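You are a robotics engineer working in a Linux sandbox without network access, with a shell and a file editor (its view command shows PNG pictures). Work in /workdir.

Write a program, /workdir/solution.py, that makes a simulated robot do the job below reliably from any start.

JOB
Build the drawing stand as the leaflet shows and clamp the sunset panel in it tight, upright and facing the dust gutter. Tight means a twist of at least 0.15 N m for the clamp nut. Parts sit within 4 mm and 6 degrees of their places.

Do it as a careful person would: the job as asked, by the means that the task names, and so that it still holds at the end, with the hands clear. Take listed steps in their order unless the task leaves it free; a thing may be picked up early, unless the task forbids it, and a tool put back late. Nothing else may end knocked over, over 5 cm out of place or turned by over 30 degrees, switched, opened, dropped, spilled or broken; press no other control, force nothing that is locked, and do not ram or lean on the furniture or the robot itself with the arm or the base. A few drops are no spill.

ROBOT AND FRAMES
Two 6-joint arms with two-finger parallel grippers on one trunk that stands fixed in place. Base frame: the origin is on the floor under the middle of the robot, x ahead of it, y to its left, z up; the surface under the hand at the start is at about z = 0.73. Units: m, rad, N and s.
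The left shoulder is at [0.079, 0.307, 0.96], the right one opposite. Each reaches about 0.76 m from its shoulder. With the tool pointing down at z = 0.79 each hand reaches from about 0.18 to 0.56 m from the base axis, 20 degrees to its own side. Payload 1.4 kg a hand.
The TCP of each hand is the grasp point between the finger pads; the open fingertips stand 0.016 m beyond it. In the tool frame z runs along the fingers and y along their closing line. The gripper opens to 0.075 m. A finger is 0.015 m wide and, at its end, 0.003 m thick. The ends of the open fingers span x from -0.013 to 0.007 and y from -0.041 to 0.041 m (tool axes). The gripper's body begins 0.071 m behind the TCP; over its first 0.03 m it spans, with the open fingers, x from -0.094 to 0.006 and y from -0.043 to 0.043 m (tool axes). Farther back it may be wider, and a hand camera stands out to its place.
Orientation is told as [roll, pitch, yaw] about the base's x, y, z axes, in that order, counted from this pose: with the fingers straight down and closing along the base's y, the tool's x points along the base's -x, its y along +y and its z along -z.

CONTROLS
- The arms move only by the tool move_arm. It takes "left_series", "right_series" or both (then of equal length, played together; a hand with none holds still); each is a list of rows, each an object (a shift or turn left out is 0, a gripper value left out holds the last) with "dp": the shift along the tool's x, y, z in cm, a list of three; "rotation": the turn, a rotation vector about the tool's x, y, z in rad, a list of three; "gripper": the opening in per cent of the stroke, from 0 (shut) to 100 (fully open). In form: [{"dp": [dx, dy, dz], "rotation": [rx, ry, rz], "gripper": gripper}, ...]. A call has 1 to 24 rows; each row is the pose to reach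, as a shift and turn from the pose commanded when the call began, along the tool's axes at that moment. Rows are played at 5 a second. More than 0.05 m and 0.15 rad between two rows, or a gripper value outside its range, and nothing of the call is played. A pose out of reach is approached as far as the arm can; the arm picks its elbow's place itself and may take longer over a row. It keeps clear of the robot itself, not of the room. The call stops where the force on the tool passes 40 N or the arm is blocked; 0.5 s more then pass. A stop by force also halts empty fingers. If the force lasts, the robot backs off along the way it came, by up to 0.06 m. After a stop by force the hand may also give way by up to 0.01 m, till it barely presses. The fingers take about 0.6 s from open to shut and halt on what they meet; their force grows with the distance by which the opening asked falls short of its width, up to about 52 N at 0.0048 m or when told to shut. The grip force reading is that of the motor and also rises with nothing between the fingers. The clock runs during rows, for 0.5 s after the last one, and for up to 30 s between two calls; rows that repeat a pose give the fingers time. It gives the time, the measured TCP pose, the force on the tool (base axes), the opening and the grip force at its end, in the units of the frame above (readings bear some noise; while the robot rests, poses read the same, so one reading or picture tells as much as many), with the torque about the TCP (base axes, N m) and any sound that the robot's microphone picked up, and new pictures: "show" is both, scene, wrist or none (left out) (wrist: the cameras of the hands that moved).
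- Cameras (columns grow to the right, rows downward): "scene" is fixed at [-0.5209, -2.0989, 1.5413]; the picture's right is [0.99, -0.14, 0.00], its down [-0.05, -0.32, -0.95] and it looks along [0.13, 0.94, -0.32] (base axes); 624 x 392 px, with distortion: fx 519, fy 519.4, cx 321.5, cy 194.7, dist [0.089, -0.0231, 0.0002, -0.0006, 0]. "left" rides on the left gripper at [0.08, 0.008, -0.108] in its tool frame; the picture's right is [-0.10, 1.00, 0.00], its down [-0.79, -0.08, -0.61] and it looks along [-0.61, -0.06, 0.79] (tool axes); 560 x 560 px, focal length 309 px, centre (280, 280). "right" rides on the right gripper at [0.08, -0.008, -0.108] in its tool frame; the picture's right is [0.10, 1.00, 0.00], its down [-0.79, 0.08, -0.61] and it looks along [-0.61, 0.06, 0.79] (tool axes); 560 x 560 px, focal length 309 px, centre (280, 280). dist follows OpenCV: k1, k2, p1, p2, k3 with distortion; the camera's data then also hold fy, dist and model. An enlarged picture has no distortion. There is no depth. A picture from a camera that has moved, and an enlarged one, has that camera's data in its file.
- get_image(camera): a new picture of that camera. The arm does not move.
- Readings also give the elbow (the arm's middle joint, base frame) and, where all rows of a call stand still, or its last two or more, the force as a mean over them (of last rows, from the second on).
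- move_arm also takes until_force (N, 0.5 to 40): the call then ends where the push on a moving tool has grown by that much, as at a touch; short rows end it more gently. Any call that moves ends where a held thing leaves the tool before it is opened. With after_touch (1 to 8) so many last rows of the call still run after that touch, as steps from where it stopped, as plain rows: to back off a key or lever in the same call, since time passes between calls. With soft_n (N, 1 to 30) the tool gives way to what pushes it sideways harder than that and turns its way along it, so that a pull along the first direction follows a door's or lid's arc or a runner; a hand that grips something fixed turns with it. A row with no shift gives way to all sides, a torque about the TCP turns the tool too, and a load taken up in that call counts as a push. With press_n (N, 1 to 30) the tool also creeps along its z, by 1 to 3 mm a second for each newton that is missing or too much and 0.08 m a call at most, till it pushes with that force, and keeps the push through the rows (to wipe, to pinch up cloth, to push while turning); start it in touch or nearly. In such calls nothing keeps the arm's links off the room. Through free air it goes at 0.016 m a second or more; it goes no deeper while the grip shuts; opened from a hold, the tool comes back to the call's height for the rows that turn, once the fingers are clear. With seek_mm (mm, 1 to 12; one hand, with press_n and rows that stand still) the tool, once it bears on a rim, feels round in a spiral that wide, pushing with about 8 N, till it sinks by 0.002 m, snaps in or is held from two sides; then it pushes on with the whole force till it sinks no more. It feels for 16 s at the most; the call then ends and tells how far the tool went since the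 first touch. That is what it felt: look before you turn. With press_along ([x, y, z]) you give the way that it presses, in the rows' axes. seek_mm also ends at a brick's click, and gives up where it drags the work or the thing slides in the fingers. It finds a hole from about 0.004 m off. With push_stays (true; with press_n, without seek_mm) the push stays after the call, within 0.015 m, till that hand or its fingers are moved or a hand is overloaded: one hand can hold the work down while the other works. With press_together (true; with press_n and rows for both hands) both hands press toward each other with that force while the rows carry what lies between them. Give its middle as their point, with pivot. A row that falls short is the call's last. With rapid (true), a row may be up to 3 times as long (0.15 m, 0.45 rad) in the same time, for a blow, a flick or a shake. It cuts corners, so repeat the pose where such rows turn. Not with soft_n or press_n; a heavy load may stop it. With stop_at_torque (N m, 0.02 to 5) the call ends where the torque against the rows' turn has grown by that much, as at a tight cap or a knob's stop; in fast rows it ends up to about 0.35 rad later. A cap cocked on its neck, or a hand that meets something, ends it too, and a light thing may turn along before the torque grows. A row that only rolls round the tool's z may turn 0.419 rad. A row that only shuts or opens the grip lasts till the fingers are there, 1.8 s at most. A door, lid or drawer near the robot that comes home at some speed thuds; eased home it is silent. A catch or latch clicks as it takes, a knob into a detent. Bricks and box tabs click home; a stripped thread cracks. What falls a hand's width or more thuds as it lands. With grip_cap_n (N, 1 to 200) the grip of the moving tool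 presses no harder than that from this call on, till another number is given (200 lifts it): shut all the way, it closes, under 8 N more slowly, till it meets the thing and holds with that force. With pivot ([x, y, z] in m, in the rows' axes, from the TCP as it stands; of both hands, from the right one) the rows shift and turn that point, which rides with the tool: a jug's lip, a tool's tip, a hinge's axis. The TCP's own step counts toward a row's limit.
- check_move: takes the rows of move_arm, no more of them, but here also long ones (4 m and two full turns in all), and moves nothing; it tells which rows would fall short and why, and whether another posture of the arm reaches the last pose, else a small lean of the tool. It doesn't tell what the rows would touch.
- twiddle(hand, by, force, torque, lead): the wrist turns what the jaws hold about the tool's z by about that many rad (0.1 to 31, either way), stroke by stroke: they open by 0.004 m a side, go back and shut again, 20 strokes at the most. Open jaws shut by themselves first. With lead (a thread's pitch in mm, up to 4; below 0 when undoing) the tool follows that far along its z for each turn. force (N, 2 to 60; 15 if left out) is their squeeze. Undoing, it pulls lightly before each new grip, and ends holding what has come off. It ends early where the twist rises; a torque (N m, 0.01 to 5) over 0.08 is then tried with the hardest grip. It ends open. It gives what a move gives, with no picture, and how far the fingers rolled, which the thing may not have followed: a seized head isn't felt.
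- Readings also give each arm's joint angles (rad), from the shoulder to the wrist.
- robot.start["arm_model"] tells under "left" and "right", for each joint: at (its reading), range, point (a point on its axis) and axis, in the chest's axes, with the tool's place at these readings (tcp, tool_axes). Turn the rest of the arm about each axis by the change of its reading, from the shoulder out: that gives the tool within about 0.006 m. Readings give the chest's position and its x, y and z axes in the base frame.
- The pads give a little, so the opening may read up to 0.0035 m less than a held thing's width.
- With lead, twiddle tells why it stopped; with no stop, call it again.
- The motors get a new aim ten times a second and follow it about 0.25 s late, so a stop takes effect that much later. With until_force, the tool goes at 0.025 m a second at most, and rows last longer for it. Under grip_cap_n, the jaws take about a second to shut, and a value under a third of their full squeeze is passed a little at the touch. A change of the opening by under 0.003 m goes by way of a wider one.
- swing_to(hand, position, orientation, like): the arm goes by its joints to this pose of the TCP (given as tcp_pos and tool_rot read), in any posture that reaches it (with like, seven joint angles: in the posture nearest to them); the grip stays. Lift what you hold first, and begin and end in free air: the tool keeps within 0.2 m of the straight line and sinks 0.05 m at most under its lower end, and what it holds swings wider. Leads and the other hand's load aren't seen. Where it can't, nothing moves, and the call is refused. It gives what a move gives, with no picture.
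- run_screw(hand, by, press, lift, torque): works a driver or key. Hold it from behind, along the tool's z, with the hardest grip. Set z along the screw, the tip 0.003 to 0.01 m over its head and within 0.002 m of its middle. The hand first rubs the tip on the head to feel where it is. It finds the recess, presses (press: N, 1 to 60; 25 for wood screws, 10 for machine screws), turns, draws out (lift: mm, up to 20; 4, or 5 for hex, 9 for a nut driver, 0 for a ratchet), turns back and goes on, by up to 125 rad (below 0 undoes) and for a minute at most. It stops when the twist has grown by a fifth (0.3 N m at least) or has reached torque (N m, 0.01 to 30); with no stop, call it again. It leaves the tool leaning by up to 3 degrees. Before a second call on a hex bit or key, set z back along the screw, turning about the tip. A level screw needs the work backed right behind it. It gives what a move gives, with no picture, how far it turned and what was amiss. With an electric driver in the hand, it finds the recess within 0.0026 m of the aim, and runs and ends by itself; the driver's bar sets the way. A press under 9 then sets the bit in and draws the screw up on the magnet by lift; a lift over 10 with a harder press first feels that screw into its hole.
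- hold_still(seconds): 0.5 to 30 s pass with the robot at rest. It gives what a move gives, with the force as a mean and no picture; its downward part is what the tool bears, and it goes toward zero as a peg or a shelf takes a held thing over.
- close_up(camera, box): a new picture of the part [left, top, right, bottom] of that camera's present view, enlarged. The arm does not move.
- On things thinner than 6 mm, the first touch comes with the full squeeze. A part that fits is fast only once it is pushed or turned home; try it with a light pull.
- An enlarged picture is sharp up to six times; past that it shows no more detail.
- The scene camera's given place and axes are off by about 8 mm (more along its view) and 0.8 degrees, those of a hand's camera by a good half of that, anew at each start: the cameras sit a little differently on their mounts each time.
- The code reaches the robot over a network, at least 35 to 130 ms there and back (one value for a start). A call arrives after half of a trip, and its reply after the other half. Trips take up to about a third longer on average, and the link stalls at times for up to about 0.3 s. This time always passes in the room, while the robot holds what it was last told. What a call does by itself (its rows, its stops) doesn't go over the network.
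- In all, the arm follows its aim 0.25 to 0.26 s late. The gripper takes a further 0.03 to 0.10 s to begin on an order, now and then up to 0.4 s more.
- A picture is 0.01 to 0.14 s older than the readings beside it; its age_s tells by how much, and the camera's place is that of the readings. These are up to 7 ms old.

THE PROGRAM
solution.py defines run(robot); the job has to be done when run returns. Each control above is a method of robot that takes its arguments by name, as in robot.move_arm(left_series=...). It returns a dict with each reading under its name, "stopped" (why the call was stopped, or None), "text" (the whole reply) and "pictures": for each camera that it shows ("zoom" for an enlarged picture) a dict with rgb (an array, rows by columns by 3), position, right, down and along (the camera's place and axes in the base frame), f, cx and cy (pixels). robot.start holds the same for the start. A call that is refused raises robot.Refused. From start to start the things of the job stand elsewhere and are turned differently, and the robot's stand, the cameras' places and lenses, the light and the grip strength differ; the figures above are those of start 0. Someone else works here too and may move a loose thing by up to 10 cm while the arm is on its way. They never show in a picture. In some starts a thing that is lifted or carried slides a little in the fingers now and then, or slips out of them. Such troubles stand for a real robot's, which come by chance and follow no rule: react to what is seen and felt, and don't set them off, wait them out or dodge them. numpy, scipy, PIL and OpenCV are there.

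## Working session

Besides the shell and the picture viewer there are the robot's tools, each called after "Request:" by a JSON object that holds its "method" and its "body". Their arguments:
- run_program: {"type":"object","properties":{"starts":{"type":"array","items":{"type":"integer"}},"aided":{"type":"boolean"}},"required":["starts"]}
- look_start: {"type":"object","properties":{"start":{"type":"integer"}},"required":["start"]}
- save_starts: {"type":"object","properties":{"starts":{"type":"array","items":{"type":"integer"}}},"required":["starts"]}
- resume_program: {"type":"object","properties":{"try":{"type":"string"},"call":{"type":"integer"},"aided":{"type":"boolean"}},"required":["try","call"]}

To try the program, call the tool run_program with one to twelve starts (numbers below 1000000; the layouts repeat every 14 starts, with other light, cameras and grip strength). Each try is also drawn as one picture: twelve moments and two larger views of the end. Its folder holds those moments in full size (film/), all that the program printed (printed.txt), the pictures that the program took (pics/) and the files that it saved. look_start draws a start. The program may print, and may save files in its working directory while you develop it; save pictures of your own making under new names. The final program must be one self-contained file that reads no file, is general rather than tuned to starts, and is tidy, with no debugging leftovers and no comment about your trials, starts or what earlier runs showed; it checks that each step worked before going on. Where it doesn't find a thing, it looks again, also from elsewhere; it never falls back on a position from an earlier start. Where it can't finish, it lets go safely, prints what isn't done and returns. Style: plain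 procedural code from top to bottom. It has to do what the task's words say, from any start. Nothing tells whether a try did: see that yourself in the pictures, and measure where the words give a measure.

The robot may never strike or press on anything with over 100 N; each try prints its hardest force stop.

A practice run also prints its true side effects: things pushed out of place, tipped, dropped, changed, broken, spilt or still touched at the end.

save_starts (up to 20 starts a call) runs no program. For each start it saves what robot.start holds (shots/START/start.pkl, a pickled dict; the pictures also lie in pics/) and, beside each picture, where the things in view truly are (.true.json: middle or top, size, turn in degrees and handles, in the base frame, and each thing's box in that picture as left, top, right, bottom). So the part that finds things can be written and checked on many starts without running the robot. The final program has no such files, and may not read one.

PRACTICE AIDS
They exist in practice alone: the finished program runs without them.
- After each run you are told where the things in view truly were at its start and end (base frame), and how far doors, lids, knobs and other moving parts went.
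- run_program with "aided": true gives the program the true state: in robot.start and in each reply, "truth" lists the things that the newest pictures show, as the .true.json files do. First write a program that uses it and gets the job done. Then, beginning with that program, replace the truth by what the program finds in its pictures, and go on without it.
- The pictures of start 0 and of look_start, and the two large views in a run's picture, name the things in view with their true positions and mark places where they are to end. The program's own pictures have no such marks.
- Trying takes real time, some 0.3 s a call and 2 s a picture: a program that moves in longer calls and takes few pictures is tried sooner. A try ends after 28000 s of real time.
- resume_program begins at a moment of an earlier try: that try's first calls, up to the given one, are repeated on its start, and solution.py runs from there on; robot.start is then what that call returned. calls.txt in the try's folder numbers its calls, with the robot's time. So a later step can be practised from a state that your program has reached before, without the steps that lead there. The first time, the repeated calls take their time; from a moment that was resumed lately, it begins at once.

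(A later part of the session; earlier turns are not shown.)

```bash
cd /workdir; cat src/p9_fit.py src/q1_nut.py
```

```text
# ---------------------------------------------------------------- fitting the parts

def joint(parent, seat, entry, clear=20):
    """A part's seat on its parent, how far above it the two first meet, and how much higher it hangs clear (mm)."""
    return SimpleNamespace(parent=parent, seat=frame(np.array(seat) * MM), entry=entry * MM, hover=(entry + clear) * MM)


def filled_in(*stages):
    """Columns of numbers that run evenly from stage to stage. Each stage begins with the number of its row."""
    rows, *columns = np.transpose(stages)
    return np.array([np.interp(np.arange(rows[-1] + 1), rows, column) for column in columns])


JOINTS = {"post 1": joint("base", (-70, 40, 105), 20),
          "post 2": joint("base", (70, 40, 105), 20),
          "ledge": joint("base", (0, 12, 30), 14),
          "gutter": joint("base", (0, -35, 25.2), 4.8),
          "rail": joint("base", (0, 40, 180), 20, 28),
          "panel": joint("ledge", (0, 10, 8.5), 15.5),
          "clamp": joint("rail", (0, -7.6, 10), 25, 35),
          "nut": joint("rail", (0, 0, 38), 9, 25)}
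# Ways into a seat: how far the leading point is drawn towards the hand, sways to and fro, and is over the rim (mm);
# how far the part leans to the front (rad), and how hard it is pushed down (N).
# The panel's leading corner sways until it catches in the groove, and is then drawn to the groove's end.
STRAIGHT_IN = filled_in((0, 0, 0, 2.5, 0, 0), (4, 0, 0, -0.2, 0, 0.8), (9, 0, 0, -0.8, 0, 2), (19, 0, 0, -1.5, 0, 2),
                        (23, 0, 0, -4, 0, 1.6))
CORNER_FIRST = filled_in((0, -4, 0, 4.5, 0.14, 0), (2, -4, 5.5, 4, 0.14, 0), (56, -4, 5.5, -2.5, 0.14, 0),
                         (60, -4, 0, -3.5, 0.05, 0), (68, 4, 0, -4, 0, 0), (71, 4, 0, -5, 0, 1))
MOST_DROOP = 0.09
SEATED = np.array([0.0004, 0.0004, 0.0002, 0.003, 0.003, 0.006])


def parent_of(w, thing):
    return w.things[JOINTS[thing.name].parent]


def seat_of(w, thing):
    """Where the thing belongs in its parent's frame, turned (if it is symmetric) the way nearest to how it is now."""
    seats = JOINTS[thing.name].seat @ SYMMETRIES[thing.kind]
    return seats[norm(untwist(inv(place_of(thing)) @ place_of(parent_of(w, thing)) @ seats)[:, 3:], axis=1).argmin()]


def meeting_points(thing, seat):
    """Points, in the thing's frame, where it meets its parent: the lowest, if it comes aslant."""
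    if thing.kind in ("clamp", "nut"):
        return apply(inv(seat), JOINTS["nut"].seat[:3, 3] + 0.008 * np.array([[1, 0, 0], [-1, 0, 0]]))
    heights = corners(thing, seat)[:, 2]
    return corners(thing, np.eye(4))[heights < heights.min() + 0.001]


def seat_miss(w, thing, seat):
    """How far these points are from their places, in the parent's axes."""
    points = meeting_points(thing, seat)
    return apply(inv(place_of(parent_of(w, thing))) @ place_of(thing), points) - apply(seat, points)


def above_seat(w, thing, seat, height, front=0.0):
    """The tool pose that holds the thing this high above its seat."""
    return place_of(parent_of(w, thing)) @ shift(0, -front, height) @ seat @ inv(thing.pose)


def mouth(thing, seat):
    """The middle of where the thing first meets its parent, in the parent's frame."""
    return apply(seat, meeting_points(thing, seat)).mean(0) + [0, 0, JOINTS[thing.name].entry]


def watch_joint(w, hand, thing):
    """Bring a free hand's camera to where it sees the thing meet the stand."""
    parent = parent_of(w, thing)
    mates = [w.things["post 1"], w.things["post 2"]] if thing.kind == "rail" else [parent]
    return go_to_see(w, hand, apply(place_of(parent), mouth(thing, JOINTS[thing.name].seat))[0], [thing, *mates])


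def look_from_both(w, hand, thing):
    """Look at the thing and the stand with the hand that fits it and, enlarged, with the other one."""
    parent, base = parent_of(w, thing), w.things["base"]
    around = apply(place_of(parent), mouth(thing, JOINTS[thing.name].seat) + 0.06 * np.r_[np.eye(3), -np.eye(3)])
    seen = [look(w, hand, thing, parent, base),
            look(w, other_hand(w, hand), thing, parent, base, zoom_on=np.r_[corners(thing), around])]
    return any(seen) and min(parent.trust, base.trust) > 0


def droop(thing):
    """How far (rad) the free end of a held panel has swung down in the fingers."""
    grip = GRIPS[thing.kind].tools[thing.moves[-1].grip]
    return (grip @ thing.pose)[2, 0] * np.sign(grip[0, 3]) if thing.kind == "panel" else 0.0


def level_panel(w, panel, seat):
    """Push a drooping panel level again on the ledge's top, in front of the groove. The wrist yields, so it turns farther."""
    hand, grip = panel.carrier, GRIPS["panel"].tools[panel.moves[-1].grip]
    level = frame((inv(panel.pose) @ shift(z=0.008))[:3, 3], grip[:3, :3]) @ shift(z=-0.008)
    tool = place_of(parent_of(w, panel)) @ shift(0, -0.01, JOINTS["panel"].entry + 0.003) @ aslant(panel, seat, -0.13) @ level
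    travel(w, hand, postures_for(hand, shift(z=0.035 + 0.18 * droop(panel)) @ tool))
    look(w, hand, panel, w.things["base"])
    glide(w, hand, tool, 0.003)
    assume(w, panel, hand, tool_pose(hand) @ inv(level), IN_HAND, tool_pose(hand))
    glide(w, hand, shift(z=0.04) @ tool, 0.005)


def bring_over_seat(w, thing, seat):
    hand, fit = thing.carrier, JOINTS[thing.name]
    front = 0.04 if thing.kind in ("ledge", "panel") else 0
    if droop(thing) > MOST_DROOP:
        level_panel(w, thing, seat)
    travel(w, hand, postures_for(hand, above_seat(w, thing, seat, fit.hover, front)))
    loosen(w, thing, 0.3)
    allow_for_nudges(w)
    look(w, hand, thing, w.things["base"])
    if thing.kind == "panel":
        loosen(w, thing, 0.6)
        look_from_afar(w, other_hand(w, hand), thing)
    if droop(thing) > MOST_DROOP:
        raise Failed("the panel has swung down in the fingers")
    glide(w, hand, above_seat(w, thing, seat, fit.hover - 0.008), 0.008, True)
    watch_joint(w, other_hand(w, hand), thing)
    look_from_both(w, hand, thing)


def line_up(w, thing, seat, start):
    """Look and correct until the thing hangs at `start`, in its parent's frame."""
    hand = thing.carrier
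    for _ in range(4):
        points = apply(thing.pose, meeting_points(thing, seat))
        settle(w, hand, above_seat(w, thing, start, 0), points, 0.0008)
        loosen(w, thing, 0.04)
        seen = look_from_both(w, hand, thing)
        if seen and abs(apply(tool_pose(hand) - above_seat(w, thing, start, 0), points)).max() < 0.0013:
            return
        if not seen:
            watch_joint(w, other_hand(w, hand), thing)
    if not seen:
        w.things["base"].trust = min(w.things["base"].trust, parent_of(w, thing).trust)
        raise Failed(f"the pictures do not show the {thing.name} over its seat")


def enter(w, thing, seat):
    """Line a part up over its seat and feel the way past the rim."""
    hand, point = thing.carrier, meeting_points(thing, seat).mean(0)
    drawn, sway, height, lean, push = CORNER_FIRST if thing.kind == "panel" else STRAIGHT_IN
    way = shift(gripped_end(hand, thing) * drawn * MM, -sway * (np.sin(np.arange(len(sway)) * PI / 4) + 0.25) * MM, height * MM)
    way = way @ frame(mouth(thing, seat)) @ turn(X, lean) @ frame(rotation=seat[:3, :3]) @ frame(-point)
    line_up(w, thing, seat, way[0])
    press_through(w, hand, bearing(hand, above_seat(w, thing, way, 0), apply(thing.pose, point)[0], push))


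def has_entered(w, thing, seat):
    miss = seat_miss(w, thing, seat)
    return miss[:, 2].mean() < JOINTS[thing.name].entry - 0.0012 and abs(miss[:, :2]).max() < 0.007


def slide_home(w, thing, seat):
    """Slide a part down in short steps until it stops."""
    hand, point = thing.carrier, apply(thing.pose, meeting_points(thing, seat)).mean(0)
    relax(w, hand)
    while True:
        x, y, height = seat_miss(w, thing, seat).mean(0)
        heights = np.linspace(height, max(height - 0.005, min(height, 0) - 0.001), 5)
        press_through(w, hand, bearing(hand, above_seat(w, thing, shift(0.8 * x, 0.8 * y) @ seat, heights), point, 1.5))
        say('slide', seat_miss(w, thing, seat).ravel() * 1e3)
        if heights[-1] < 0 or seat_miss(w, thing, seat)[:, 2].mean() > height - 0.0025:
            return


def allow_for_nudges(w):
    """The stand may have been shifted on the table, and its parts within their play."""
    add_doubt(w, w.things["base"], 0.5 * NUDGED)
    for part in known(w):
        if part.sits:
            add_doubt(w, part, SEATED * ([3, 3, 1, 3, 2, 1] if part.kind in ("post", "rail") else 1))


def look_at_joint(w, thing):
    """Look again after a push."""
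    loosen(w, thing, 0.15)
    allow_for_nudges(w)
    look_from_both(w, thing.carrier, thing)


def aslant(panel, seat, angle):
    """The panel's seat with its free end raised by this angle."""
    end = gripped_end(panel.carrier, panel)
    corner = shift(end * panel.shape.bounds[0, 1])
    return seat @ corner @ turn(Y, end * angle) @ inv(corner)


def put_into_seat(w, thing, seat):
    """Lower a part into its seat. Where it sticks on the rim, lift it and aim a little to the other side.

    The panel leads with its gripped corner; the groove then guides the rest.
    """
    hand, offset = thing.carrier, np.zeros(2)
    slanted = aslant(thing, seat, 0.08) if thing.kind == "panel" else seat
    for count in range(7):
        enter(w, thing, shift(*offset) @ slanted)
        say('lowered', seat_miss(w, thing, slanted).ravel() * 1e3)
        if not has_entered(w, thing, slanted):
            look_at_joint(w, thing)
            say('stuck', seat_miss(w, thing, slanted).ravel() * 1e3)
        if has_entered(w, thing, slanted) and slanted is not seat:
            slide_home(w, thing, slanted)
        for near_enough in (0.0022, 0.003, 0.004):
            if has_entered(w, thing, slanted):
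                slide_home(w, thing, seat)
                look_at_joint(w, thing)
                say('home', seat_miss(w, thing, seat).ravel() * 1e3)
                if seat_miss(w, thing, seat)[:, 2].max() < near_enough:
                    return
        offset = np.clip(offset - seat_miss(w, thing, slanted)[:, :2].mean(0), -0.003, 0.003) / 2 + w.random.normal(0, 0.0005, 2)
        offset[0] *= thing.kind != "panel"
        relax(w, hand)
        rise = max(JOINTS[thing.name].entry - seat_miss(w, thing, seat)[:, 2].min(), 0) + 0.005
        press_through(w, hand, postures_for(hand, shift(z=np.linspace(0, rise, 8)) @ tool_pose(hand)))
        if count % 2:
            watch_joint(w, other_hand(w, hand), thing)
    raise Failed(f"the {thing.name} does not go into its seat")


def ease_gutter_in(w, gutter, seat):
    """Let the light gutter find its shallow recess by its own weight.

    It is set down a little behind and beside its place, nudged forward by a finger, and drawn along to the recess's end.
    """
    hand, base, held = gutter.carrier, w.things["base"], inv(gutter.pose)
    beside, loose = -gripped_end(hand, gutter) * seat[0, 0], GRIPS["gutter"].widths[0] + 0.004

    def move(*stages):
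        x, y, z = filled_in(*stages) * MM
        press_through(w, hand, joints_for(hand, place_of(base) @ shift(beside * x, y, z) @ seat @ held)[0])

    line_up(w, gutter, seat, shift(0.006 * beside, 0.002, 0.0075) @ seat)
    move((0, 6, 2, 7.5), (3, 6, 2, 4.5))
    assume(w, gutter, base, place_of(base) @ seat, JUST_PUT)
    set_grip(w, hand, loose)
    move((0, 6, 2, 4.5), (2, 6, 0, 2), (9, 6, -7, 2), (11, 6, -7, 2), (15, 6, -0.5, 2))
    set_grip(w, hand, 0)
    move((0, 6, -0.5, 2), (9, -6.5, 0, 2), (11, -6.5, 0, 2))
    relax(w, hand)
    set_grip(w, hand, loose)
    move((0, -1, 0, 2), (4, -1, 5, 2), (10, -1, -5, 2), (14, -1, 0, 2))


def fit_part(w, thing, seat):
    """Put a held part into its seat and let go."""
    hand, parent = thing.carrier, parent_of(w, thing)
    bring_over_seat(w, thing, seat)
    if thing.kind == "gutter":
        ease_gutter_in(w, thing, seat)
    else:
        put_into_seat(w, thing, seat)
    doubt = [0.003, 0.002, 0.0015, 0.05, 0.015, 0.015] if thing.kind == "gutter" else 4 * SEATED
    assume(w, thing, parent, place_of(parent) @ JOINTS[thing.name].seat, doubt)
    let_go(w, hand, thing)


def seems_seated(w, thing):
    miss = seat_miss(w, thing, seat_of(w, thing))
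    return abs(miss).max() < 0.008 and miss[:, 2].max() < (0.0024 if thing.kind == "gutter" else 0.004)


def check_seat(w, thing):
    """Look, if need be from several places, whether a part that was let go sits where it belongs."""
    hand = thing.moves[-1].hand
    allow_for_nudges(w)
    for count in range(3):
        if count:
            watch_joint(w, other_hand(w, hand), thing)
        seen = look_from_both(w, hand, thing)
        say('released', seen, seat_miss(w, thing, seat_of(w, thing)).ravel() * 1e3)
        if seems_seated(w, thing) and (seen or count and thing.trust > 0.3):
            thing.sits = True
            for part in (w.things[name] for name in JOINTS if w.things[name].sits):
                parent, lean = parent_of(w, part), [1, 1, 1, 15, 15, 1] if part.kind == "panel" else 1
                assume(w, part, parent, place_of(parent) @ JOINTS[part.name].seat, lean * SEATED, place_of(part))
            return
    assume(w, thing, None, place_of(thing), JUST_PUT)
    thing.fell |= not seen
    raise Failed(f"the {thing.name} did not stay in its seat")


def add_part(w, thing):
    """One move towards having a part in its seat: the right way up, to where it can be gripped better, or into the seat."""
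    plan = plan_aside if has_tumbled(thing) else plan_move
    if is_hand(thing.carrier) or take(w, thing, plan(w, thing)):
        move = thing.moves[-1]
        if move.seat is None:
            put_down(w, thing, move.goal)
        else:
            fit_part(w, thing, move.seat)


# ---------------------------------------------------------------- tightening the nut

NUT_HOME = shift(z=0.032)
THREAD_LEAD = 0.001 / (2 * PI)
ROLL = 1.6
TIGHT = 0.33


def nut_height(w):
    return (w.things["nut"].pose - NUT_HOME)[2, 3]


def nut_grips(hand, foot, rolls):
    """Tool poses that pinch the nut from above and follow it down its thread as they roll."""
    outward = math.atan2(*(foot - hand.shoulder[:3, 3])[1::-1])
    return frame(foot) @ shift(z=0.0195 - THREAD_LEAD * (ROLL - rolls)) @ turn(Z, outward + rolls) @ DOWN @ shift(-0.001)


def twist_felt(w, hand):
    """The twist on the nut by the lesser of two signs: how far the wrist's roll lags its aim, and the torque reading."""
    lag = (aimed_joints(hand) - hand.joints)[5]
    return min(9.7 * (lag - 0.006), w.reading[hand.name + "_moment"][2] + 0.05)


def turn_nut(w, hand, foot):
    """Turn the pinched nut through one stroke, in shorter steps as it comes home. Gives the twist at the end."""
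    roll, felt, near = ROLL, 0.0, nut_height(w) < 0.0016
    while roll > -ROLL and felt < TIGHT:
        step = min(0.12 if felt > 0.14 else 0.32 if near else 0.8, roll + ROLL + 0.001)
        rolls = np.linspace(roll, roll - step, 7)[1:]
        stopped = play(w, [(hand, bearing(hand, nut_grips(hand, foot, rolls), np.zeros(3), 1))])
        roll, felt = roll - step, twist_felt(w, hand)
        if stopped:
            break
    say('stroke', '%.2f %.2f h %.1f' % (roll, felt, nut_height(w) * 1e3))
    if felt > 0.14:
        ease = (aimed_joints(hand) - hand.joints)[5] + 0.06 * felt
        play(w, [(hand, aimed_joints(hand) - np.outer([0.5, 1], ease * np.eye(6)[5]))])
    return felt


def tighten(w):
    """Screw the nut down, stroke by stroke, until it is home and takes about twice the twist that the job asks."""
    nut, rail, rolls = w.things["nut"], w.things["rail"], np.linspace(-ROLL, ROLL, 9)
    hand = max(w.hands, key=lambda hand: reach(hand, nut_grips(hand, place_of(nut)[:3, 3], rolls))[2].min())
    park(w, other_hand(w, hand))
    travel(w, hand, postures_for(hand, shift(z=0.018) @ nut_grips(hand, place_of(nut)[:3, 3], rolls[-1])), 0.04)
    for _ in range(24):
        add_doubt(w, nut, [0.0001, 0.0001, 0.0005, 0.001, 0.001, 0.001])
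        add_doubt(w, w.things["base"], 0.3 * NUDGED)
        look(w, hand, nut, w.things["clamp"])
        if nut.trust < 0:
            note_fall(w, nut)
            raise Failed("the nut is not on its stud")
        foot = place_of(nut)[:3, 3]
        glide(w, hand, nut_grips(hand, foot, rolls[-1]), 0.008, True)
        set_grip(w, hand, 0)
        gripped = abs(hand.width - 0.0255) < 0.003
        felt = turn_nut(w, hand, foot) if gripped else 0.0
        set_grip(w, hand, 0.04)
        if felt >= TIGHT or not gripped:
            break
        nut.pose = shift(z=-np.clip(nut_height(w), 0, 2 * ROLL * THREAD_LEAD)) @ nut.pose
        back = postures_for(hand, nut_grips(hand, foot, rolls))
        go_through(w, hand, back[back[:, 5] < hand.joints[5]], 0.045)
    glide(w, hand, shift(z=0.018) @ tool_pose(hand), 0.01)
    if felt < TIGHT or nut_height(w) > 0.0025:
        raise Failed("the nut does not come home tight")
    w.nut_twist = felt
```

```bash
cd /workdir; cat src/p6z_find.py src/p6_look.py
```

```text
# ---------------------------------------------------------------- finding things

WORK_AREA = np.array([[0.17, 0.8], [-0.7, 0.62]])
# Colour bands: from and to which share of a thing's height, and there the least and the most of its tints
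# over those of the surroundings. The panel shows blue sea below and purple sky above.
WOOD = [(0.14, 0.86, (0.3, 0.1), (2.5, 1.3))]
COLOURS = {"gutter": [(0.14, 0.86, (-0.8, -0.8), (0.05, -0.04))], "nut": [(0.14, 0.86, (0.3, 0.45), (5, 5))],
           "board": [(0.14, 0.86, (-0.5, -0.5), (0.5, 0.5))],
           "panel": [(0.3, 0.38, (-2, -2), (-0.1, 0)), (0.8, 0.95, (-0.25, -0.7), (0.45, -0.02))]}
# Things that are set out with their front towards the worker: the least cosine of their turn away from that.
FACING = {"board": 0.9, "panel": 0.0}
# Wood shows its edges best, and a thing that is known no longer misleads the search for the next.
SEARCH_ORDER = ("base", "board", "ledge", "post 1", "post 2", "rail", "block", "panel", "clamp", "gutter", "nut")
# Postures of the left arm that show the table; the right arm takes their mirror images.
SURVEY = np.array([[-0.7, -0.15, -0.05, 1.42, 0, -0.5], [-0.3, 0.35, -0.15, 1.25, -0.15, 1.3],
                   [-0.35, 0.28, 0.08, 0.7, -0.7, 0.7], [-0.55, 0.4, -0.7, 1.42, 0.15, -0.4],
                   [0.2, 0.35, -0.65, 1.42, 0, 0.1], [0.3, -0.2, 0.15, 1.42, 0, 0]])
# Turns that change a thing's looks only a little.
LOOKALIKES = {"clamp": (PI / 2, PI, -PI / 2), "ledge": (PI,)}


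def tipped(thing, angle):
    """A thing's poses on level ground when it is tipped by this angle from how it rests; a long one only rolls."""
    resting = RESTING.get(thing.kind, np.eye(4))
    if angle == 0:
        return resting[None]
    poses = np.array([turn(axis, way * angle) @ resting for axis in (X, Y) for way in (1, -1)])
    heights = corners(thing, poses)[..., 2]
    return (shift(z=-heights.min(1)) @ poses)[np.ptp(heights, axis=1) < 0.07]


def lean_of(thing, T):
    """How far a thing at T is tipped from how it rests."""
    up = RESTING.get(thing.kind, np.eye(4))[2, :3]
    return math.acos(np.clip(((T @ SYMMETRIES[thing.kind])[:, 2, :3] @ up).max(), -1, 1))


def has_tumbled(thing):
    return lean_of(thing, place_of(thing)) > 0.95 and np.ptp(corners(thing)[:, 2]) < 0.07


def rested(w, thing, poses):
    """Poses on the table, raised where they lie on the drawing board and tilted where they lie across its edge."""
    board = w.things["board"]
    if board.pose is None:
        return poses if thing is board else shift(z=0.008) @ poses
    local = inv(board.pose) @ poses
    outward = np.array([[0, -1, 0], [1, 0, 0], [-1, 0, 0]])
    beyond = corners(thing, local) @ outward.T - [0, 0.37, 0.37]
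    side = beyond.mean(1).argmax(1)
    beyond = beyond[np.arange(len(poses)), :, side]
    near, far, step = beyond.min(1), beyond.max(1), BOARD_Z - TABLE_Z
    angle = np.where((near < 0) & (near + far > 0), np.arctan2(step, far), 0)
    edge = frame(outward[side] * [0.37, 0, 0])
    tilt = twist(np.c_[0 * local[:, :3, 3], angle[:, None] * np.cross([0, 0, 1], outward[side])])
    return board.pose @ shift(z=step * (near < 0)) @ edge @ tilt @ inv(edge) @ local


def slots(w):
    """The two poses in which the panel can stand in its block."""
    return w.things["block"].pose @ SYMMETRIES["block"] @ RESTING["panel"]


def plain_edges(form, lying):
    """The edge samples of a shape in a resting pose that can be seen from most sides."""
    eyes = inv(turn(Z, np.arange(8) * PI / 4 + 0.3) @ shift(0.4, 0, 0.5)) @ lying
    hidden = [hidden_by(apply(T, form.edges[:, :3]), T, form.boxes, -0.0001) for T in eyes]
    return form.edges[(np.mean(hidden, 0) < 0.3) & (form.edges[:, 6] == 0)]


def pose_distance(thing, A, B):
    """About how far the ends of a thing lie apart in two poses, minding that it may be symmetric."""
    lever = np.r_[np.ptp(thing.shape.bounds, axis=1) / 2, 1]
    return np.min([norm((A - B @ same) * lever, axis=(-1, -2)) for same in SYMMETRIES[thing.kind]], 0)


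def mark_open_ground(w, view, level):
    """Note the pixels of a view that show the work area and nothing known above a level, and the edge pixels among them."""
    camera, board = camera_pose(view.hand), w.things["board"]
    blockers = sight_blockers(w, view.hand, board) + ([] if board.pose is None else [(inv(camera) @ board.pose, NEIGHBOURS)])
    grid = np.stack(np.meshgrid(*[np.arange(3.5, view.size, 8)] * 2), -1)
    spots = on_level(view, camera, grid.reshape(-1, 2), level)
    free = in_sight(view, apply(inv(camera), spots), blockers) & (box_distance(spots[:, :2], WORK_AREA[None]) < 0.15)
    view.free = cv2.resize(free.reshape(grid.shape[:2]).astype(np.uint8), (view.size, view.size)) > 0
    view.free_edges = view.edge_pixels[view.free[pixel_of(view, view.edge_pixels[:, 0])]]


def on_level(view, camera, uv, height):
    """Where the rays through picture points come down to this height."""
    rays = np.insert((uv - view.centre) / view.f, 2, 1, -1) @ camera[:3, :3].T
    return camera[:3, 3] + rays * (camera[2, 3] - height) / np.maximum(-rays[..., 2:], 0.01)


def edge_support(view, camera, edges, poses, blur):
    """How well edge samples, at each of these poses in the room, lie on edges that run their way and not across it."""
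    uv, normals = edge_normals(view, inv(camera) @ poses, edges[:, :3], edges[:, 3:6])
    pixels, sector = pixel_of(view, uv), sector_of(normals)
    seen = (abs(uv - view.size / 2) < view.size / 2 - 2).all(-1) & view.free[pixels]
    along, across = (1 / (1 + (view.distance[(k % DIRECTIONS, *pixels)] / (4 * blur)) ** 2) for k in (sector, sector + DIRECTIONS // 2))
    return ((along - 0.35 * across) * seen).sum(-1) / (seen.sum(-1) + 0.25 * len(edges))


def possible(w, thing, places):
    """Which of these places on the table can be the thing's. The nuts beside the other kit belong to that."""
    allowed = (box_distance(places[:, :2, 3], WORK_AREA[None]) < 0) & (places[:, 0, 1] > FACING.get(thing.kind, -2))
    if thing.kind == "nut" and is_known(w.things["board"]):
        allowed &= apply(inv(w.things["board"].pose), places[:, :3, 3])[:, 0] > -0.3
    return allowed


def guesses(w, view, thing, lying, count):
    """Likely resting poses of a thing in one view, with their support.

    Edge samples of the thing are laid on edge pixels at random, and the best of these poses are improved.
    """
    camera, edges = camera_pose(view.hand), plain_edges(thing.shape, lying)
    points, along = apply(lying, edges[:, :3]), edges[:, 3:6] @ lying[:3, :3].T
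    sample = w.random.choice(np.flatnonzero(abs(along[:, 2]) < 0.3), count)
    heights = points[sample, 2, None, None] + (TABLE_Z if thing.kind == "board" else BOARD_Z - 0.003)
    spots = on_level(view, camera, w.random.choice(view.free_edges, count), heights)
    way = spots[:, 1] - spots[:, 0]
    yaw = np.arctan2(way[:, 1], way[:, 0]) - np.arctan2(along[sample, 1], along[sample, 0]) + PI * w.random.integers(2, size=count)
    places = shift(*spots[:, 0, :2].T, TABLE_Z) @ turn(Z, yaw) @ shift(*-points[sample, :2].T)
    places = places[possible(w, thing, places)]
    size = norm(np.ptp(thing.shape.bounds, axis=1))
    for blur, keep, samples in ((4, 30, 36), (3, 14, 50), (2, 6, 70), (1.5, 3, 100)):
        if len(places) == 0:
            return []
        poses = rested(w, thing, places @ lying)
        support = edge_support(view, camera, w.random.permutation(edges)[:samples], poses, blur)
        ranked, best = np.argsort(-support)[:400], []
        while len(ranked) and len(best) < keep:
            best.append(ranked[0])
            ranked = ranked[pose_distance(thing, poses[ranked], poses[ranked[0]]) > 0.012]
        x, y, swing = w.random.normal(size=(3, 40, len(best))) * np.linspace(0, 1.5 * blur * MM, 40)[:, None]
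        places = (places[best] @ shift(x, y) @ turn(Z, 2 * swing / size)).reshape(-1, 4, 4)
    return list(zip(support[best], poses[best]))


def colour_fits(w, view, thing, T):
    """Whether a thing at T has the right colours in a view."""
    blockers, bounds, verdicts = sight_blockers(w, view.hand, thing), thing.shape.bounds, []
    for bottom, top, low, high in COLOURS.get(thing.kind, WOOD):
        inside = bounds[:, 0] + w.random.uniform([0.14, 0.14, bottom], [0.86, 0.86, top], (80, 3)) * np.ptp(bounds, axis=1)
        points = apply(inv(camera_pose(view.hand)) @ T, inside)
        points = points[in_sight(view, points, blockers)]
        if len(points) >= 8:
            colours = tints(view.picture["rgb"][pixel_of(view, project(view, points))]) - view.tint
            verdicts.append(((colours > low) & (colours < high)).all(1).mean() > 0.4)
    return any(verdicts) and all(verdicts)


def overlap(w, thing, T):
    """Which share of a thing at T would lie inside the other parts. All of it counts if it reaches deep into the table."""
    points = apply(T, w.random.uniform(*thing.shape.bounds.T, (400, 3)))
    points = points[box_distance(apply(inv(T), points), thing.shape.boxes) < 0.001]
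    parts = solids(w, [thing.name, "board", "panel", "block"])[2:]
    inside = sum((box_distance(apply(inv(place), points), boxes) < 0).mean() for place, boxes in parts)
    return min(inside + (corners(thing, T)[:, 2].min() < TABLE_Z - 0.016), 1)


def plausibility(thing, fit):
    """A fit's merit above par. A tumbled pose has fewer faint edges to match, above all the gutter's, so it needs more."""
    return fit.merit - 0.42 - has_tumbled(thing) * (0.1 if thing.kind == "gutter" else 0.02)


def lookalikes(thing, T):
    """The poses, turned about the middle of its body, in which a thing looks much as it does at T."""
    turns = [turn(Z, angle) for angle in LOOKALIKES.get(thing.kind, ())]
    turns += [*turn(X, [PI / 2, PI, -PI / 2]), turn(Y, PI)] if thing.fell else []
    centre = shift(z=min(thing.shape.bounds[2].mean(), 0.011))
    return [T @ centre @ turned @ inv(centre) for turned in turns]


def evidence(w, thing, views):
    """Follow a guess through the views, the first being the one that it came from. Tells how well they bear it out."""
    total, coloured = 0, []
    for view in views:
        recall(w, view.postures)
        fit = fit_thing(w, view, thing)
        if fit and fit.count >= 25:
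            total += plausibility(thing, fit) * min(fit.count / 80, 1) if thing.fell else witness(thing, fit)
            if fit.share > 0.55 and fit.support > 0.25 and fit.surprise < 30:
                learn(w, fit)
                coloured.append(colour_fits(w, view, thing, place_of(thing)))
        if total <= 0 or not coloured:
            return 0
    if thing.kind != "board":
        total *= np.interp(overlap(w, thing, place_of(thing)), (0.1, 0.5), (1, 0.2))
    return total * min(2 * np.mean(coloured), 1)


def likely_poses(w, view, thing):
    """Guesses at a thing in one view. One that has fallen may have tumbled, also onto the base or into its seat."""
    lyings, likely = list(tipped(thing, 0)), []
    if thing.fell:
        lyings += [shift(z=w.random.uniform(0.01, 0.03)) @ lyings[0], *tipped(thing, PI / 2), tipped(thing, PI)[0]]
        likely += [(0.5, place_of(parent_of(w, thing)) @ JOINTS[thing.name].seat)]
    mark_open_ground(w, view, BOARD_Z + 0.025 * thing.fell)
    for lying in lyings if len(view.free_edges) else []:
        likely += guesses(w, view, thing, lying, 3000)
    if thing.kind == "panel" and is_known(w.things["block"]):
        slotted = slots(w) @ turn(X, w.random.uniform(-0.06, 0.06))
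        likely += [(0.9, T) for T in slotted[possible(w, thing, slotted)]]
    return [(support, T, view) for support, T in likely if colour_fits(w, view, thing, T)]


def find(w, thing, views, least):
    """Search the views for a thing that rests on the table or the board. Gives the weight of the evidence.

    If no place has more for it than `least`, all stays as it was.
    """
    unchanged = snapshot(w)
    thing.pose, thing.carrier, found, tried = None, None, [], []
    before, postures = snapshot(w), [hand.joints for hand in w.hands]
    for view in views:
        recall(w, view.postures)
        found += likely_poses(w, view, thing)
    doubt, tilt = 0.008 if known(w) else 0.04, 0.001 if thing.kind in ("board", "block") else 0.06
    if thing.fell:
        found, tilt = [guess for guess in found if overlap(w, thing, guess[1]) < 0.6], 0.15

    def try_out(T, view):
        roll_back(w, before)
        assume(w, thing, None, T, [doubt, doubt, 0.05 * tilt + 0.0003, tilt, tilt, 0.06])
        weight = evidence(w, thing, sorted(views, key=lambda v: (v is not view, v.hand is not view.hand)))
        tried.append(SimpleNamespace(weight=weight, state=snapshot(w), guess=T, view=view, pose=thing.pose))

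    for _, T, view in sorted(found, key=lambda guess: -guess[0]):
        if len(tried) < 10 + 20 * thing.fell and sum(pose_distance(thing, T, trial.guess) < 0.015 for trial in tried) < 2:
            try_out(T, view)
    best = max(tried, key=lambda trial: trial.weight, default=None)
    for T in lookalikes(thing, best.pose) if best else []:
        try_out(T, best.view)
    best = max(tried, key=lambda trial: trial.weight, default=None)
    better = best is not None and best.weight > least
    roll_back(w, best.state if better else unchanged)
    recall(w, postures)
    return best.weight if better else None


def lies_otherwise(w, hand, thing):
    """Whether a close look shows a thing turned otherwise than was thought. From afar, its sides are much alike."""
    view, merits = take_view(w, hand), []
    before, poses = snapshot(w), [thing.pose, *lookalikes(thing, thing.pose)]
    for T in poses:
        assume(w, thing, None, T, ROUGHLY)
        fit = fit_thing(w, view, thing)
        merits.append(plausibility(thing, fit) if fit and overlap(w, thing, T) < 0.5 else -1)
    roll_back(w, before)
    if max(merits) < max(merits[0] + 0.05, 0.1):
        return False
    assume(w, thing, None, poses[np.argmax(merits)], ROUGHLY)
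    follow_things(w, view, [thing.name])
    return True


def look_around(w, spread):
    """Pictures of the whole work area from above all that stands on it, each with the fits of the known things."""
    for hand in w.hands:
        park(w, other_hand(w, hand))
        for posture in [] if held_by(w, hand) else SURVEY * [hand.side, 1, 1, 1, hand.side, hand.side]:
            options = posture + w.random.normal(size=(40, 6)) * np.linspace(spread, 0.35, 40)[:, None]
            options = np.clip(options, JOINT_LOW + 0.11, JOINT_HIGH - 0.11)
            balls = arm_balls(hand, true_angles(hand, options), STROKE)
            above = ((balls[..., 2] - balls[..., 3] > 0.94) & (balls[..., 0] < 0.55)).all(1)
            for joints in options[above & (clearance(w, hand, options) > 0.02)][:1]:
                travel(w, hand, joints, STROKE)
                view = take_view(w, hand)
                if not hand.sees_fingers:
                    hand.sees_fingers = follow_fingers(w, view)
                view.fits = follow_things(w, view)
                yield view


def survey(w):
    """Look round, from new places each time, until every loose thing has been seen where it is."""
    unsure = [w.things[name] for name in SEARCH_ORDER if w.things[name].carrier is None]
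    for spread in (0.05 * bool(known(w)), 0.2, 0.2, 0.3):
        views = list(look_around(w, spread))
        weights = {t.name: sum(witness(t, v.fits[t.name]) for v in views if t.name in v.fits) for t in unsure}
        for thing in unsure + unsure:
            if weights[thing.name] < 0.8:
                weights[thing.name] = find(w, thing, views, max(weights[thing.name] + 0.1, 0.3)) or weights[thing.name]
        unsure = [thing for thing in unsure if weights[thing.name] < 0.3 or thing.trust < 0]
        if not unsure:
            return
    missing = [thing.name for thing in unsure if thing.trust <= 0]
    if missing:
        raise Failed("cannot find the " + " and the ".join(missing))


# ---------------------------------------------------------------- looking

def take_view(w, hand, zoom_on=None):
    """A new picture, enlarged round the given points of the room if they fill only a small part of it."""
    picture = None
    if zoom_on is not None:
        lens = w.robot.start["pictures"][hand.name]
        size, seen = len(lens["rgb"]), apply(inv(camera_pose(hand)), zoom_on)
        uv = lens["f"] * seen[:, :2] / np.maximum(seen[:, 2:], 0.01) + [lens["cx"], lens["cy"]]
        side = int(max(np.ptp(uv, axis=0).max() + 50, 160))
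        if side < 0.8 * size:
            left, top = np.clip((uv.min(0) + uv.max(0) - side) / 2, 0, size - side).astype(int).tolist()
            picture = w.robot.close_up(camera=hand.name, box=[left, top, left + side, top + side])["pictures"]["zoom"]
    picture = picture or w.robot.get_image(camera=hand.name)["pictures"][hand.name]
    note_joints(w, hand, solve_chain(hand.shoulder, picture_pose(picture) @ inv(hand.given_mount))[0])
    return new_view(w, hand, picture)


def loosen(w, thing, scale=1.0):
    """Allow for the thing having slid in the fingers, or having been pushed where it stands."""
    if is_hand(thing.carrier):
        add_doubt(w, thing, scale * np.array([0.006, 0.0015, 0.006, 0.03, 0.15, 0.03]), tool_pose(thing.carrier))
    else:
        add_doubt(w, thing, scale * np.array([0.01, 0.01, 0.002, 0.02, 0.02, 0.08]))


def witness(thing, fit, par=0.42):
    """How much one fit speaks for the thing being there, or against it."""
    return (fit.merit - par) * min(2 * fit.count / len(thing.shape.edges), 1)


def search_wider(w, view, thing, fit, stand_seen):
    """Look for a thing that fits badly farther from where it should be. Gives the better of the two fits.

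    A part of the stand has moved with all of it, unless the stand was clearly seen in its place.
    """
    cov, base = w.cov.copy(), w.things["base"]
    if thing is base and stand_seen:
        return fit
    if thing.sits and stand_seen:
        loosen(w, thing, 0.4)
    else:
        loosen(w, base if thing.sits else thing)
    wider = fit_thing(w, view, thing)
    if wider and wider.share > (0.7 if thing.sits else 0.55) and wider.merit > fit.merit + 0.03:
        return wider
    w.cov = cov
    return fit


def follow_things(w, view, wanted=()):
    """Fit all known things in a view, the surest first. Gives the fits, with `good` set on those learnt from."""
    def sureness(thing):
        points = visible_edges(view, thing.shape, as_seen(w, view.hand, thing)[0], [])[0]
        return len(points) / (1e-6 + w.cov.diagonal()[thing.at:thing.at + 6] @ [1, 1, 1, 0.01, 0.01, 0.01]) ** 0.25

    fits, stand_seen = {}, False
    for thing in sorted(known(w), key=sureness, reverse=True):
        fit = fit_thing(w, view, thing)
        if fit and fit.count >= 25:
            if thing.name in wanted and (fit.share < 0.65 or fit.support < 0.4 or fit.surprise > 25):
                fit = search_wider(w, view, thing, fit, stand_seen)
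            fits[thing.name] = fit
            thing.trust = np.clip(thing.trust + witness(thing, fit, 0.22 if thing.kind == "gutter" else 0.36), -FULL_TRUST, FULL_TRUST)
            fit.good = fit.share > 0.55 and fit.support > 0.25 and fit.surprise < (35 if thing.name in wanted else 18)
            if fit.good:
                learn(w, fit)
                stand_seen |= (thing.sits or thing.kind == "base") and fit.share > 0.75 and fit.count > 60
    return fits


def look(w, hand, thing, *also, zoom_on=None):
    """Take a picture and learn from it, above all about these things. Tells whether it showed the first."""
    fits = follow_things(w, take_view(w, hand, zoom_on), [wanted.name for wanted in (thing, *also)])
    return thing.name in fits and fits[thing.name].good


def corners(thing, T=None):
    return apply(place_of(thing) if T is None else T, np.array(list(itertools.product(*thing.shape.bounds))))


def middle(thing):
    return corners(thing).mean(0)


def doubt_left(w, hand, joints, spot, things):
    """How unsure the things' places near a spot would still be after a picture from this posture."""
    lens, present = w.robot.start["pictures"][hand.name], hand.joints
    view = SimpleNamespace(f=lens["f"], centre=np.array([lens["cx"], lens["cy"]]), size=len(lens["rgb"]))
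    hand.joints, variance = joints, 0
    for thing in things:
        T, information = inv(camera_pose(hand)) @ place_of(thing), np.diag(np.repeat([0.003, 0.01], 3) ** -2.0)
        points, along = visible_edges(view, thing.shape, T, sight_blockers(w, hand, thing))
        if len(points) >= 35:
            J = edge_jacobian(view, T, points, edge_normals(view, T, points, along)[1])
            J = np.sqrt(edge_weights(J, along))[:, None] * J @ adjoint(inv(place_of(thing)) @ frame(spot))
            information += J.T @ J
        variance += inv(information).diagonal()[:3].sum()
    hand.joints = present
    return math.sqrt(variance)


def go_to_see(w, hand, spot, things):
    """Bring a camera to where it sees the things near a spot well. Tells whether there was such a place."""
    side, rise, roll, nearness, dip = w.random.uniform([-PI, 0.1, -1.3, 2.2, 0.1], [PI, 1.45, 1.3, 6, 0.5], (6000, 5)).T
    cameras = frame(spot) @ turn(Z, side) @ turn(X, PI / 2 + rise) @ turn(Z, roll) @ shift(z=-1 / nearness)
    tools = cameras @ turn(X, -dip) @ inv(hand.mount)
    joints = joints_for(hand, tools[reach(hand, tools)[2] > 0.08])[0]
    joints = joints[clearance(w, hand, joints) > 0.03][:70]
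    for posture in sorted(joints, key=lambda posture: doubt_left(w, hand, posture, spot, things))[:3]:
        try:
            travel(w, hand, posture)
            return True
        except Failed:
            continue
    return False


def look_from_afar(w, hand, thing):
    """Go and look at a thing with a free hand, and withdraw again. Tells whether it was there."""
    seen = go_to_see(w, hand, middle(thing), [thing]) and look(w, hand, thing)
    park(w, hand)
    return seen
```

```bash
cd /workdir; cat dev/harness.py; sed -n 1,200p runs/051_start1/dev.txt | awk '$1>=60 && $1<=110' | cut -c1-220
```

```text
# ======== DEV HARNESS
import pickle,time,os,traceback,sys
from PIL import Image
cv2.setNumThreads(1)
np.set_printoptions(precision=1,suppress=True,linewidth=200)
DEV=SimpleNamespace(n=0,log=None,truth={},t0=time.time(),w=None,cap=3000)
def say(*a):
    if DEV.log is None: DEV.log=open('dev.txt','w')
    print('%d'%DEV.n,*a,file=DEV.log,flush=True)
class Proxy:
    def __init__(s,robot): s.r=robot;s.start=robot.start;s.Refused=robot.Refused
    def __getattr__(s,name):
        def call(**k):
            DEV.n+=1
            if time.time()-DEV.t0>DEV.cap: raise TimeoutError('dev cap')
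            r=getattr(s.r,name)(**k)
            for t in r.get('truth') or []: DEV.truth[t['name']]=t
            if name in('move_arm','twiddle','hold_still'):
                hs=[h for h in('left','right') if h+'_series' in k or k.get('hand')==h]
                extra=[l for l in r['text'].split('\n') if not l.startswith(('left_','right_','chest','time_s','left joints','right joints'))]
                say(' mv',*['%s%d p%s F%s M%s w%.1f g%.0f'%(h[0],len(k.get(h+'_series',[])),np.array(r[h+'_tcp_pos'])*1e3,np.array(r[h+'_force']),r[h+'_moment'],r[h+'_grip_width']*1e3,r[h+'_gripper_force']) for h in hs],{a:b for a,b in k.items() if 'series' not in a} or '',r['stopped'] or '',' | '.join(extra)[:300])
            return r
        return call
def overlay(w,view,z=2):
    im=cv2.resize(view.picture['rgb'],None,fx=z,fy=z,interpolation=cv2.INTER_CUBIC)
    for t in known(w):
        T=as_seen(w,view.hand,t)[0];P,A=visible_edges(view,t.shape,T,sight_blockers(w,view.hand,t))
        for a in project(view,apply(T,P)): cv2.circle(im,tuple((((a+.5)*z-.5)*16).astype(int)),16,(0,0,255) if t.carrier is None else (0,255,0),-1,cv2.LINE_AA,4)
    return im
def dump(w):
    return pickle.dumps({k:v for k,v in vars(w).items() if k not in('robot','reading')})
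_follow=follow_things
def follow_things(w,view,*a,**k):
    before=dump(w)
    fits=_follow(w,view,*a,**k)
    say('LOOK',view.hand.name[0],'f%.0f'%view.f,*['%s%s %d,%d/%.0f/%d'%('' if f.good else '!',n.replace(' ',''),100*f.share,100*f.support,f.surprise,f.count) for n,f in fits.items()])
    os.makedirs('ov',exist_ok=True)
    pickle.dump((before,dump(w),view.hand.name,{**{k:v for k,v in view.picture.items() if k!='rgb'},'sum':view.picture['rgb'][::40,::40].sum()}),open('ov/%03d.pkl'%DEV.n,'wb'))
    return fits
def checkpoint(w,tag):
    pickle.dump((dump(w),w.robot.start,DEV.n),open('ck_%s.pkl'%tag.replace(' ',''),'wb'));say('CHECKPOINT',tag,'real %.0fs'%(time.time()-DEV.t0))
def restore(robot,path):
    d,start,DEV.n=pickle.load(open(path,'rb'));w=SimpleNamespace(**pickle.loads(d));w.reading=robot.start;w.robot=Proxy(robot);w.robot.start=start
    for t in w.things.values():
        t.shape=SHAPES[t.name];vars(t).setdefault('fell',False)
        if not hasattr(t,'moves'): t.moves=[SimpleNamespace(hand=w.hands[n=='right'],grip=g,seat=t.seat) for n,g in t.grips_tried]
    return w
def off(w,t): return untwist(inv(place_of(parent_of(w,t))@seat_of(w,t))@place_of(t))*1e3
def start_no(): return int(__import__('re').search(r'start(\d+)',os.getcwd()).group(1))
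_print=print
def print(*a,**k):
    if 'file' not in k:
        say('PRINT',*a)
        if sys.exc_info()[0]: say('   at',' > '.join(f.name for f in traceback.extract_tb(sys.exc_info()[2])))
    _print(*a,**k)
_next=next_move
def next_move(w):
    checkpoint(w,'%d'%DEV.n);say('STEP',[p.name for p in loose_parts(w)][:1],*['%s %.1f'%(t.name,t.trust) for t in w.things.values() if t.trust<.3]);return _next(w)
_find=find
def find(w,t,v,least):
    r=_find(w,t,v,least);say('FIND',t.name,'least %.2f'%least,r and '%.2f'%r,is_known(t) and (place_of(t)[:3,3]*1e3,round(math.degrees(heading(place_of(t))))));return r
_take=take
def take(w,t,m):
    g=GRIPS[t.kind];say('TAKE',t.name,m.hand.name,untwist(g.tools[m.grip]@DOWN)*1e3,'skew %.2f'%norm(untwist(inv(place_of(t)@g.tools[m.grip])@m.tool)[3:]),'cost %.1f'%m.cost,m.seat is not None or m.goal[:3,3]*1e3)
    r=_take(w,t,m);say('in hand',r and untwist(t.pose@g.tools[m.grip])*1e3);return r
_carry=carry_base
def carry_base(w,c):
    say('CARRY',c.way[0,:3,3]*1e3,c.way[-1,:3,3]*1e3,'cost %.1f'%c.cost);_carry(w,c);say('carried',untwist(inv(c.way[-1])@w.things['base'].pose)*1e3)
_route=free_route
def free_route(w,hand,goal,gap):
    t0=time.time();r=_route(w,hand,goal,gap)
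    if r is None or len(r)>3 or held_by(w,hand): say(' route',gap,r is not None and (true_chain(hand,r)[6][:,2,3]*1e3).astype(int),'%.1fs'%(time.time()-t0))
    return r
def truth(*names):
    b=DEV.truth.get('stand base')
    for n in names:
        t=DEV.truth.get(n)
        if t and b: say('TRUTH',n,(turn(Z,-math.radians(b['yaw']))[:3,:3]@(np.array(t['centre'])-b['centre']))*1e3,'yaw',t['yaw']-b['yaw'],'tilt',t['tilt'],t['foot_top_z'],'base',b['centre'],b['yaw'])
def resume_from(robot,path):
    global new_world
    w=restore(robot,path);new_world=lambda r:w
    return w
real_run=run
def run(robot):
    try: experiment(robot)
    except Exception: say(traceback.format_exc());_print(traceback.format_exc()[-600:])
    say('END real %.0fs cpu %.0f'%(time.time()-DEV.t0,time.process_time()))
60  mv r6 p[401.5 -34.2 957.9] F[1.4 0.9 0.3] M[-0.08, 0.01, -0.01] w75.0 g0   
61 LOOK r f309 gutter 77,68/2/163 !ledge 42,34/13/102 clamp 88,83/6/110 board 92,85/2/85 base 100,96/11/73
62  mv r11 p[ 410.   -94.5 1123.4] F[-1.1 -0.7 -1.7] M[0.0, -0.05, 0.03] w75.0 g0   
63 LOOK r f309 panel 76,73/1/184 !block 91,81/18/48 clamp 94,89/4/110 !ledge 23,18/9/85
64  mv r7 p[ 436.7 -366.8 1135.2] F[2.3 0.2 1.5] M[0.01, 0.02, -0.04] w75.0 g0   
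65 LOOK r f309 panel 64,59/2/214 block 87,70/2/40 nut 84,81/2/59
66  mv r5 p[ 280.8 -359.6 1067.7] F[2.  0.7 1.8] M[0.0, 0.04, -0.04] w75.0 g0   
67 LOOK r f309 panel 67,65/1/178 post1 81,60/3/140 post2 79,58/4/126 block 84,68/5/46 board 94,83/1/85 nut 79,74/1/62
67 FIND ledge least 0.30 1.61 (array([467.7, 288.1, 756.6]), 60)
67 EST ledge [478.1 282.1 756.4] lean 1.58 x [0.5 0.9 0. ] z [ 0.9 -0.5 -0. ] trust 0.5 TRUE {'centre': [0.479, 0.281, 0.757], 'yaw': -120.0, 'tilt': 90, 'foot_top_z': [0.739, 0.775]}
67 LEAN 0.3500000000000001
67 TAKE ledge left [   -1.4    24.9    12.  -1569.7   -68.5    68.5] skew 0.00 cost 25.2 [495.  270.  745.2]
68  mv r2 p[ 277.8 -379.1 1070.5] F[0.6 0.  1.5] M[-0.03, 0.03, 0.01] w75.0 g0   
69  mv l10 p[478.1 276.1 830.2] F[-4.1 -0.3  0.8] M[0.03, 0.0, -0.03] w75.0 g0   
71 LOOK l f309 clamp 99,96/2/109 ledge 96,93/0/90 board 92,87/1/39 gutter 100,82/1/33
72  mv l4 p[479.6 278.3 801.8] F[ 0.5 -0.3  1.6] M[-0.03, 0.01, 0.03] w48.1 g0   
73 LOOK l f309 clamp 99,96/2/110 ledge 95,93/1/89 board 100,94/1/33
74  mv l11 p[480.9 281.4 780.6] F[-1.3  0.2  1. ] M[0.04, 0.03, -0.01] w48.1 g0   
75  mv l1 p[480.7 281.3 780.6] F[0.2 0.  1.3] M[-0.08, 0.04, -0.02] w23.4 g60   
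76  mv l6 p[479.5 279.  827.4] F[ 0.7  0.6 -2.7] M[-0.02, -0.05, -0.01] w23.4 g60   
77 LOOK l f309 clamp 99,96/1/110 ledge 100,93/0/66 board 96,87/1/30 gutter 100,81/1/28
77 in hand [-0.2  0.2 -0.9 -7.4 10.1  3.3]
77  route 0.015 [827 849 843 799] 0.4s
78  mv l22 p[481.2 278.5 793. ] F[ 0.6 -0.2  1.2] M[0.01, 0.05, -0.02] w23.4 g60   
79 LOOK l f309 ledge 80,81/1/67 clamp 100,85/0/26
80  mv l7 p[482.8 278.3 759.2] F[-2.6  0.8  1.1] M[0.01, 0.02, 0.02] w23.4 g60   
81  mv l1 p[483.5 278.6 759.2] F[ 0.2  0.1 -0.9] M[0.0, -0.03, -0.02] w27.4 g0   
82  mv l6 p[449.4 294.4 771. ] F[ 0.8 -1.1  0. ] M[-0.04, 0.08, 0.07] w27.4 g0   
83  mv r1 p[ 277.7 -379.  1070.1] F[-0.2 -0.1  0.2] M[-0.03, 0.01, 0.02] w75.0 g0   
84  mv l20 p[ 256.2  110.9 1090.6] F[-0.2  0.  -1.5] M[-0.04, 0.01, 0.0] w27.4 g0   
85  mv l1 p[ 255.7  110.9 1091.7] F[-1.   0.9 -2.1] M[-0.05, -0.03, -0.01] w74.7 g0   
86 LOOK l f309 panel 88,65/2/166 base 96,95/5/230 board 100,97/5/147 !ledge 21,24/1/197 post1 80,51/6/115 post2 77,44/1/123 rail 97,90/1/141 block 82,68/2/46 clamp 86,79/1/96 gutter 87,67/1/48 nut 69,61/1/65
87  mv l12 p[431.8 207.5 965.9] F[ 1.7 -0.6  1.8] M[0.04, -0.02, 0.05] w74.7 g0   
88 LOOK l f309 base 86,92/0/246 rail 94,88/0/173 post1 79,59/0/121 post2 75,53/1/137 board 92,70/1/64 gutter 74,65/2/100 !ledge 31,29/7/104 clamp 100,97/1/82
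89  mv l7 p[437.4  67.7 989.8] F[2.3 0.1 1.4] M[0.06, -0.01, 0.01] w74.7 g0   
90 LOOK l f309 panel 82,72/0/209 rail 94,85/0/182 post1 84,68/2/125 block 94,90/7/57 post2 81,67/0/106 board 96,89/0/52 base 100,95/3/53 nut 65,58/0/66
91  mv l11 p[ 417.1  116.3 1076.3] F[-3.7  1.1 -2.2] M[-0.02, 0.01, -0.05] w74.7 g0   
92 LOOK l f309 panel 79,60/0/213 block 89,77/4/48 clamp 90,83/3/110 !ledge 36,36/7/101 base 92,93/1/75 post1 76,52/0/73 post2 74,62/0/31
93  mv l7 p[ 440.2  364.4 1106. ] F[ 1.8 -0.6  0.6] M[0.0, -0.03, 0.01] w74.7 g0   
94 LOOK l f309 !ledge 29,30/1/135 clamp 99,96/0/108
95  mv l4 p[ 290.9  378.3 1072.7] F[1.  0.1 2.2] M[0.0, -0.02, -0.05] w74.7 g0   
96 LOOK l f309 !ledge 38,34/0/190 clamp 91,86/2/110 gutter 94,81/10/112 !board 67,19/3/89
97  mv l2 p[ 278.   380.  1069.7] F[ 0.1 -0.4  2.4] M[-0.02, 0.0, 0.02] w74.7 g0   
98  mv r7 p[ 229.8 -121.6 1101.1] F[-0.2  0.4  0.3] M[0.03, 0.0, 0.0] w75.0 g0   
99 LOOK r f309 base 80,86/0/271 board 91,79/3/181 !panel 50,49/2/134 !ledge 35,26/4/195 gutter 78,60/2/162 post2 75,54/1/119 post1 78,51/0/138 block 89,76/3/47 clamp 79,73/0/96 rail 94,93/0/35 nut 67,63/2/37
100  mv r11 p[ 427.  -244.4  968.7] F[-1.4  0.6  0.2] M[0.01, 0.02, -0.03] w75.0 g0   
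101 LOOK r f309 base 77,83/0/197 panel 63,62/5/116 !ledge 21,11/0/161 gutter 80,64/2/47 block 82,65/3/47 post1 84,63/0/118 board 72,66/2/83 clamp 84,73/0/96 rail 97,94/1/106 post2 88,73/4/79
102  mv r7 p[ 428.4 -109.3  984.4] F[ 0.9 -1.4  0.2] M[-0.04, 0.02, 0.03] w75.0 g0   
103 LOOK r f309 !ledge 39,27/20/167 gutter 66,60/1/162 clamp 84,78/6/110 base 94,90/4/103 board 94,87/1/84 panel 92,66/0/42
104  mv r11 p[ 426.3 -100.9 1111.5] F[-3.5 -3.5 -2.8] M[0.01, -0.07, 0.02] w75.0 g0   
105 LOOK r f309 panel 75,71/2/185 block 90,76/7/42 clamp 98,93/8/66 nut 77,70/1/36
106  mv r7 p[ 456.6 -391.2 1111.6] F[2.3 0.4 1.9] M[0.0, 0.05, 0.02] w75.0 g0   
107 LOOK r f309 panel 63,63/2/130 block 84,66/6/26 nut 83,78/0/59
108  mv r6 p[ 246.  -387.  1035.7] F[-0.2 -0.3 -1.1] M[0.02, -0.04, -0.01] w75.0 g0   
109 LOOK r f309 panel 63,61/1/80 rail 92,89/3/185 post1 78,57/1/125 post2 80,52/1/151 block 68,38/3/47 board 98,89/1/61 nut 73,69/2/64
109 FIND ledge least 0.30 3.02 (array([493. , 270.5, 763.1]), -120)
109 EST ledge [493.  270.5 751.1] lean 3.14 x [-0.5 -0.9  0. ] z [ 0. -0. -1.] trust 0.5 TRUE {'centre': [0.494, 0.27, 0.751], 'yaw': -120.0, 'tilt': 180, 'foot_top_z': [0.739, 0.763]}
109 PRINT FAILED no hand can take the ledge where it lies
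109    at experiment > plan_aside
109 TAKE post 1 right [    0.     19.9     1.4 -1144.7  1144.7  1249.2] skew 0.00 cost 24.9 [ 385.9 -412.   745.4]
110  mv r10 p[ 468.9 -219.3  818.2] F[-2.4 -1.1  0.3] M[-0.01, 0.07, 0.03] w75.0 g0   
```

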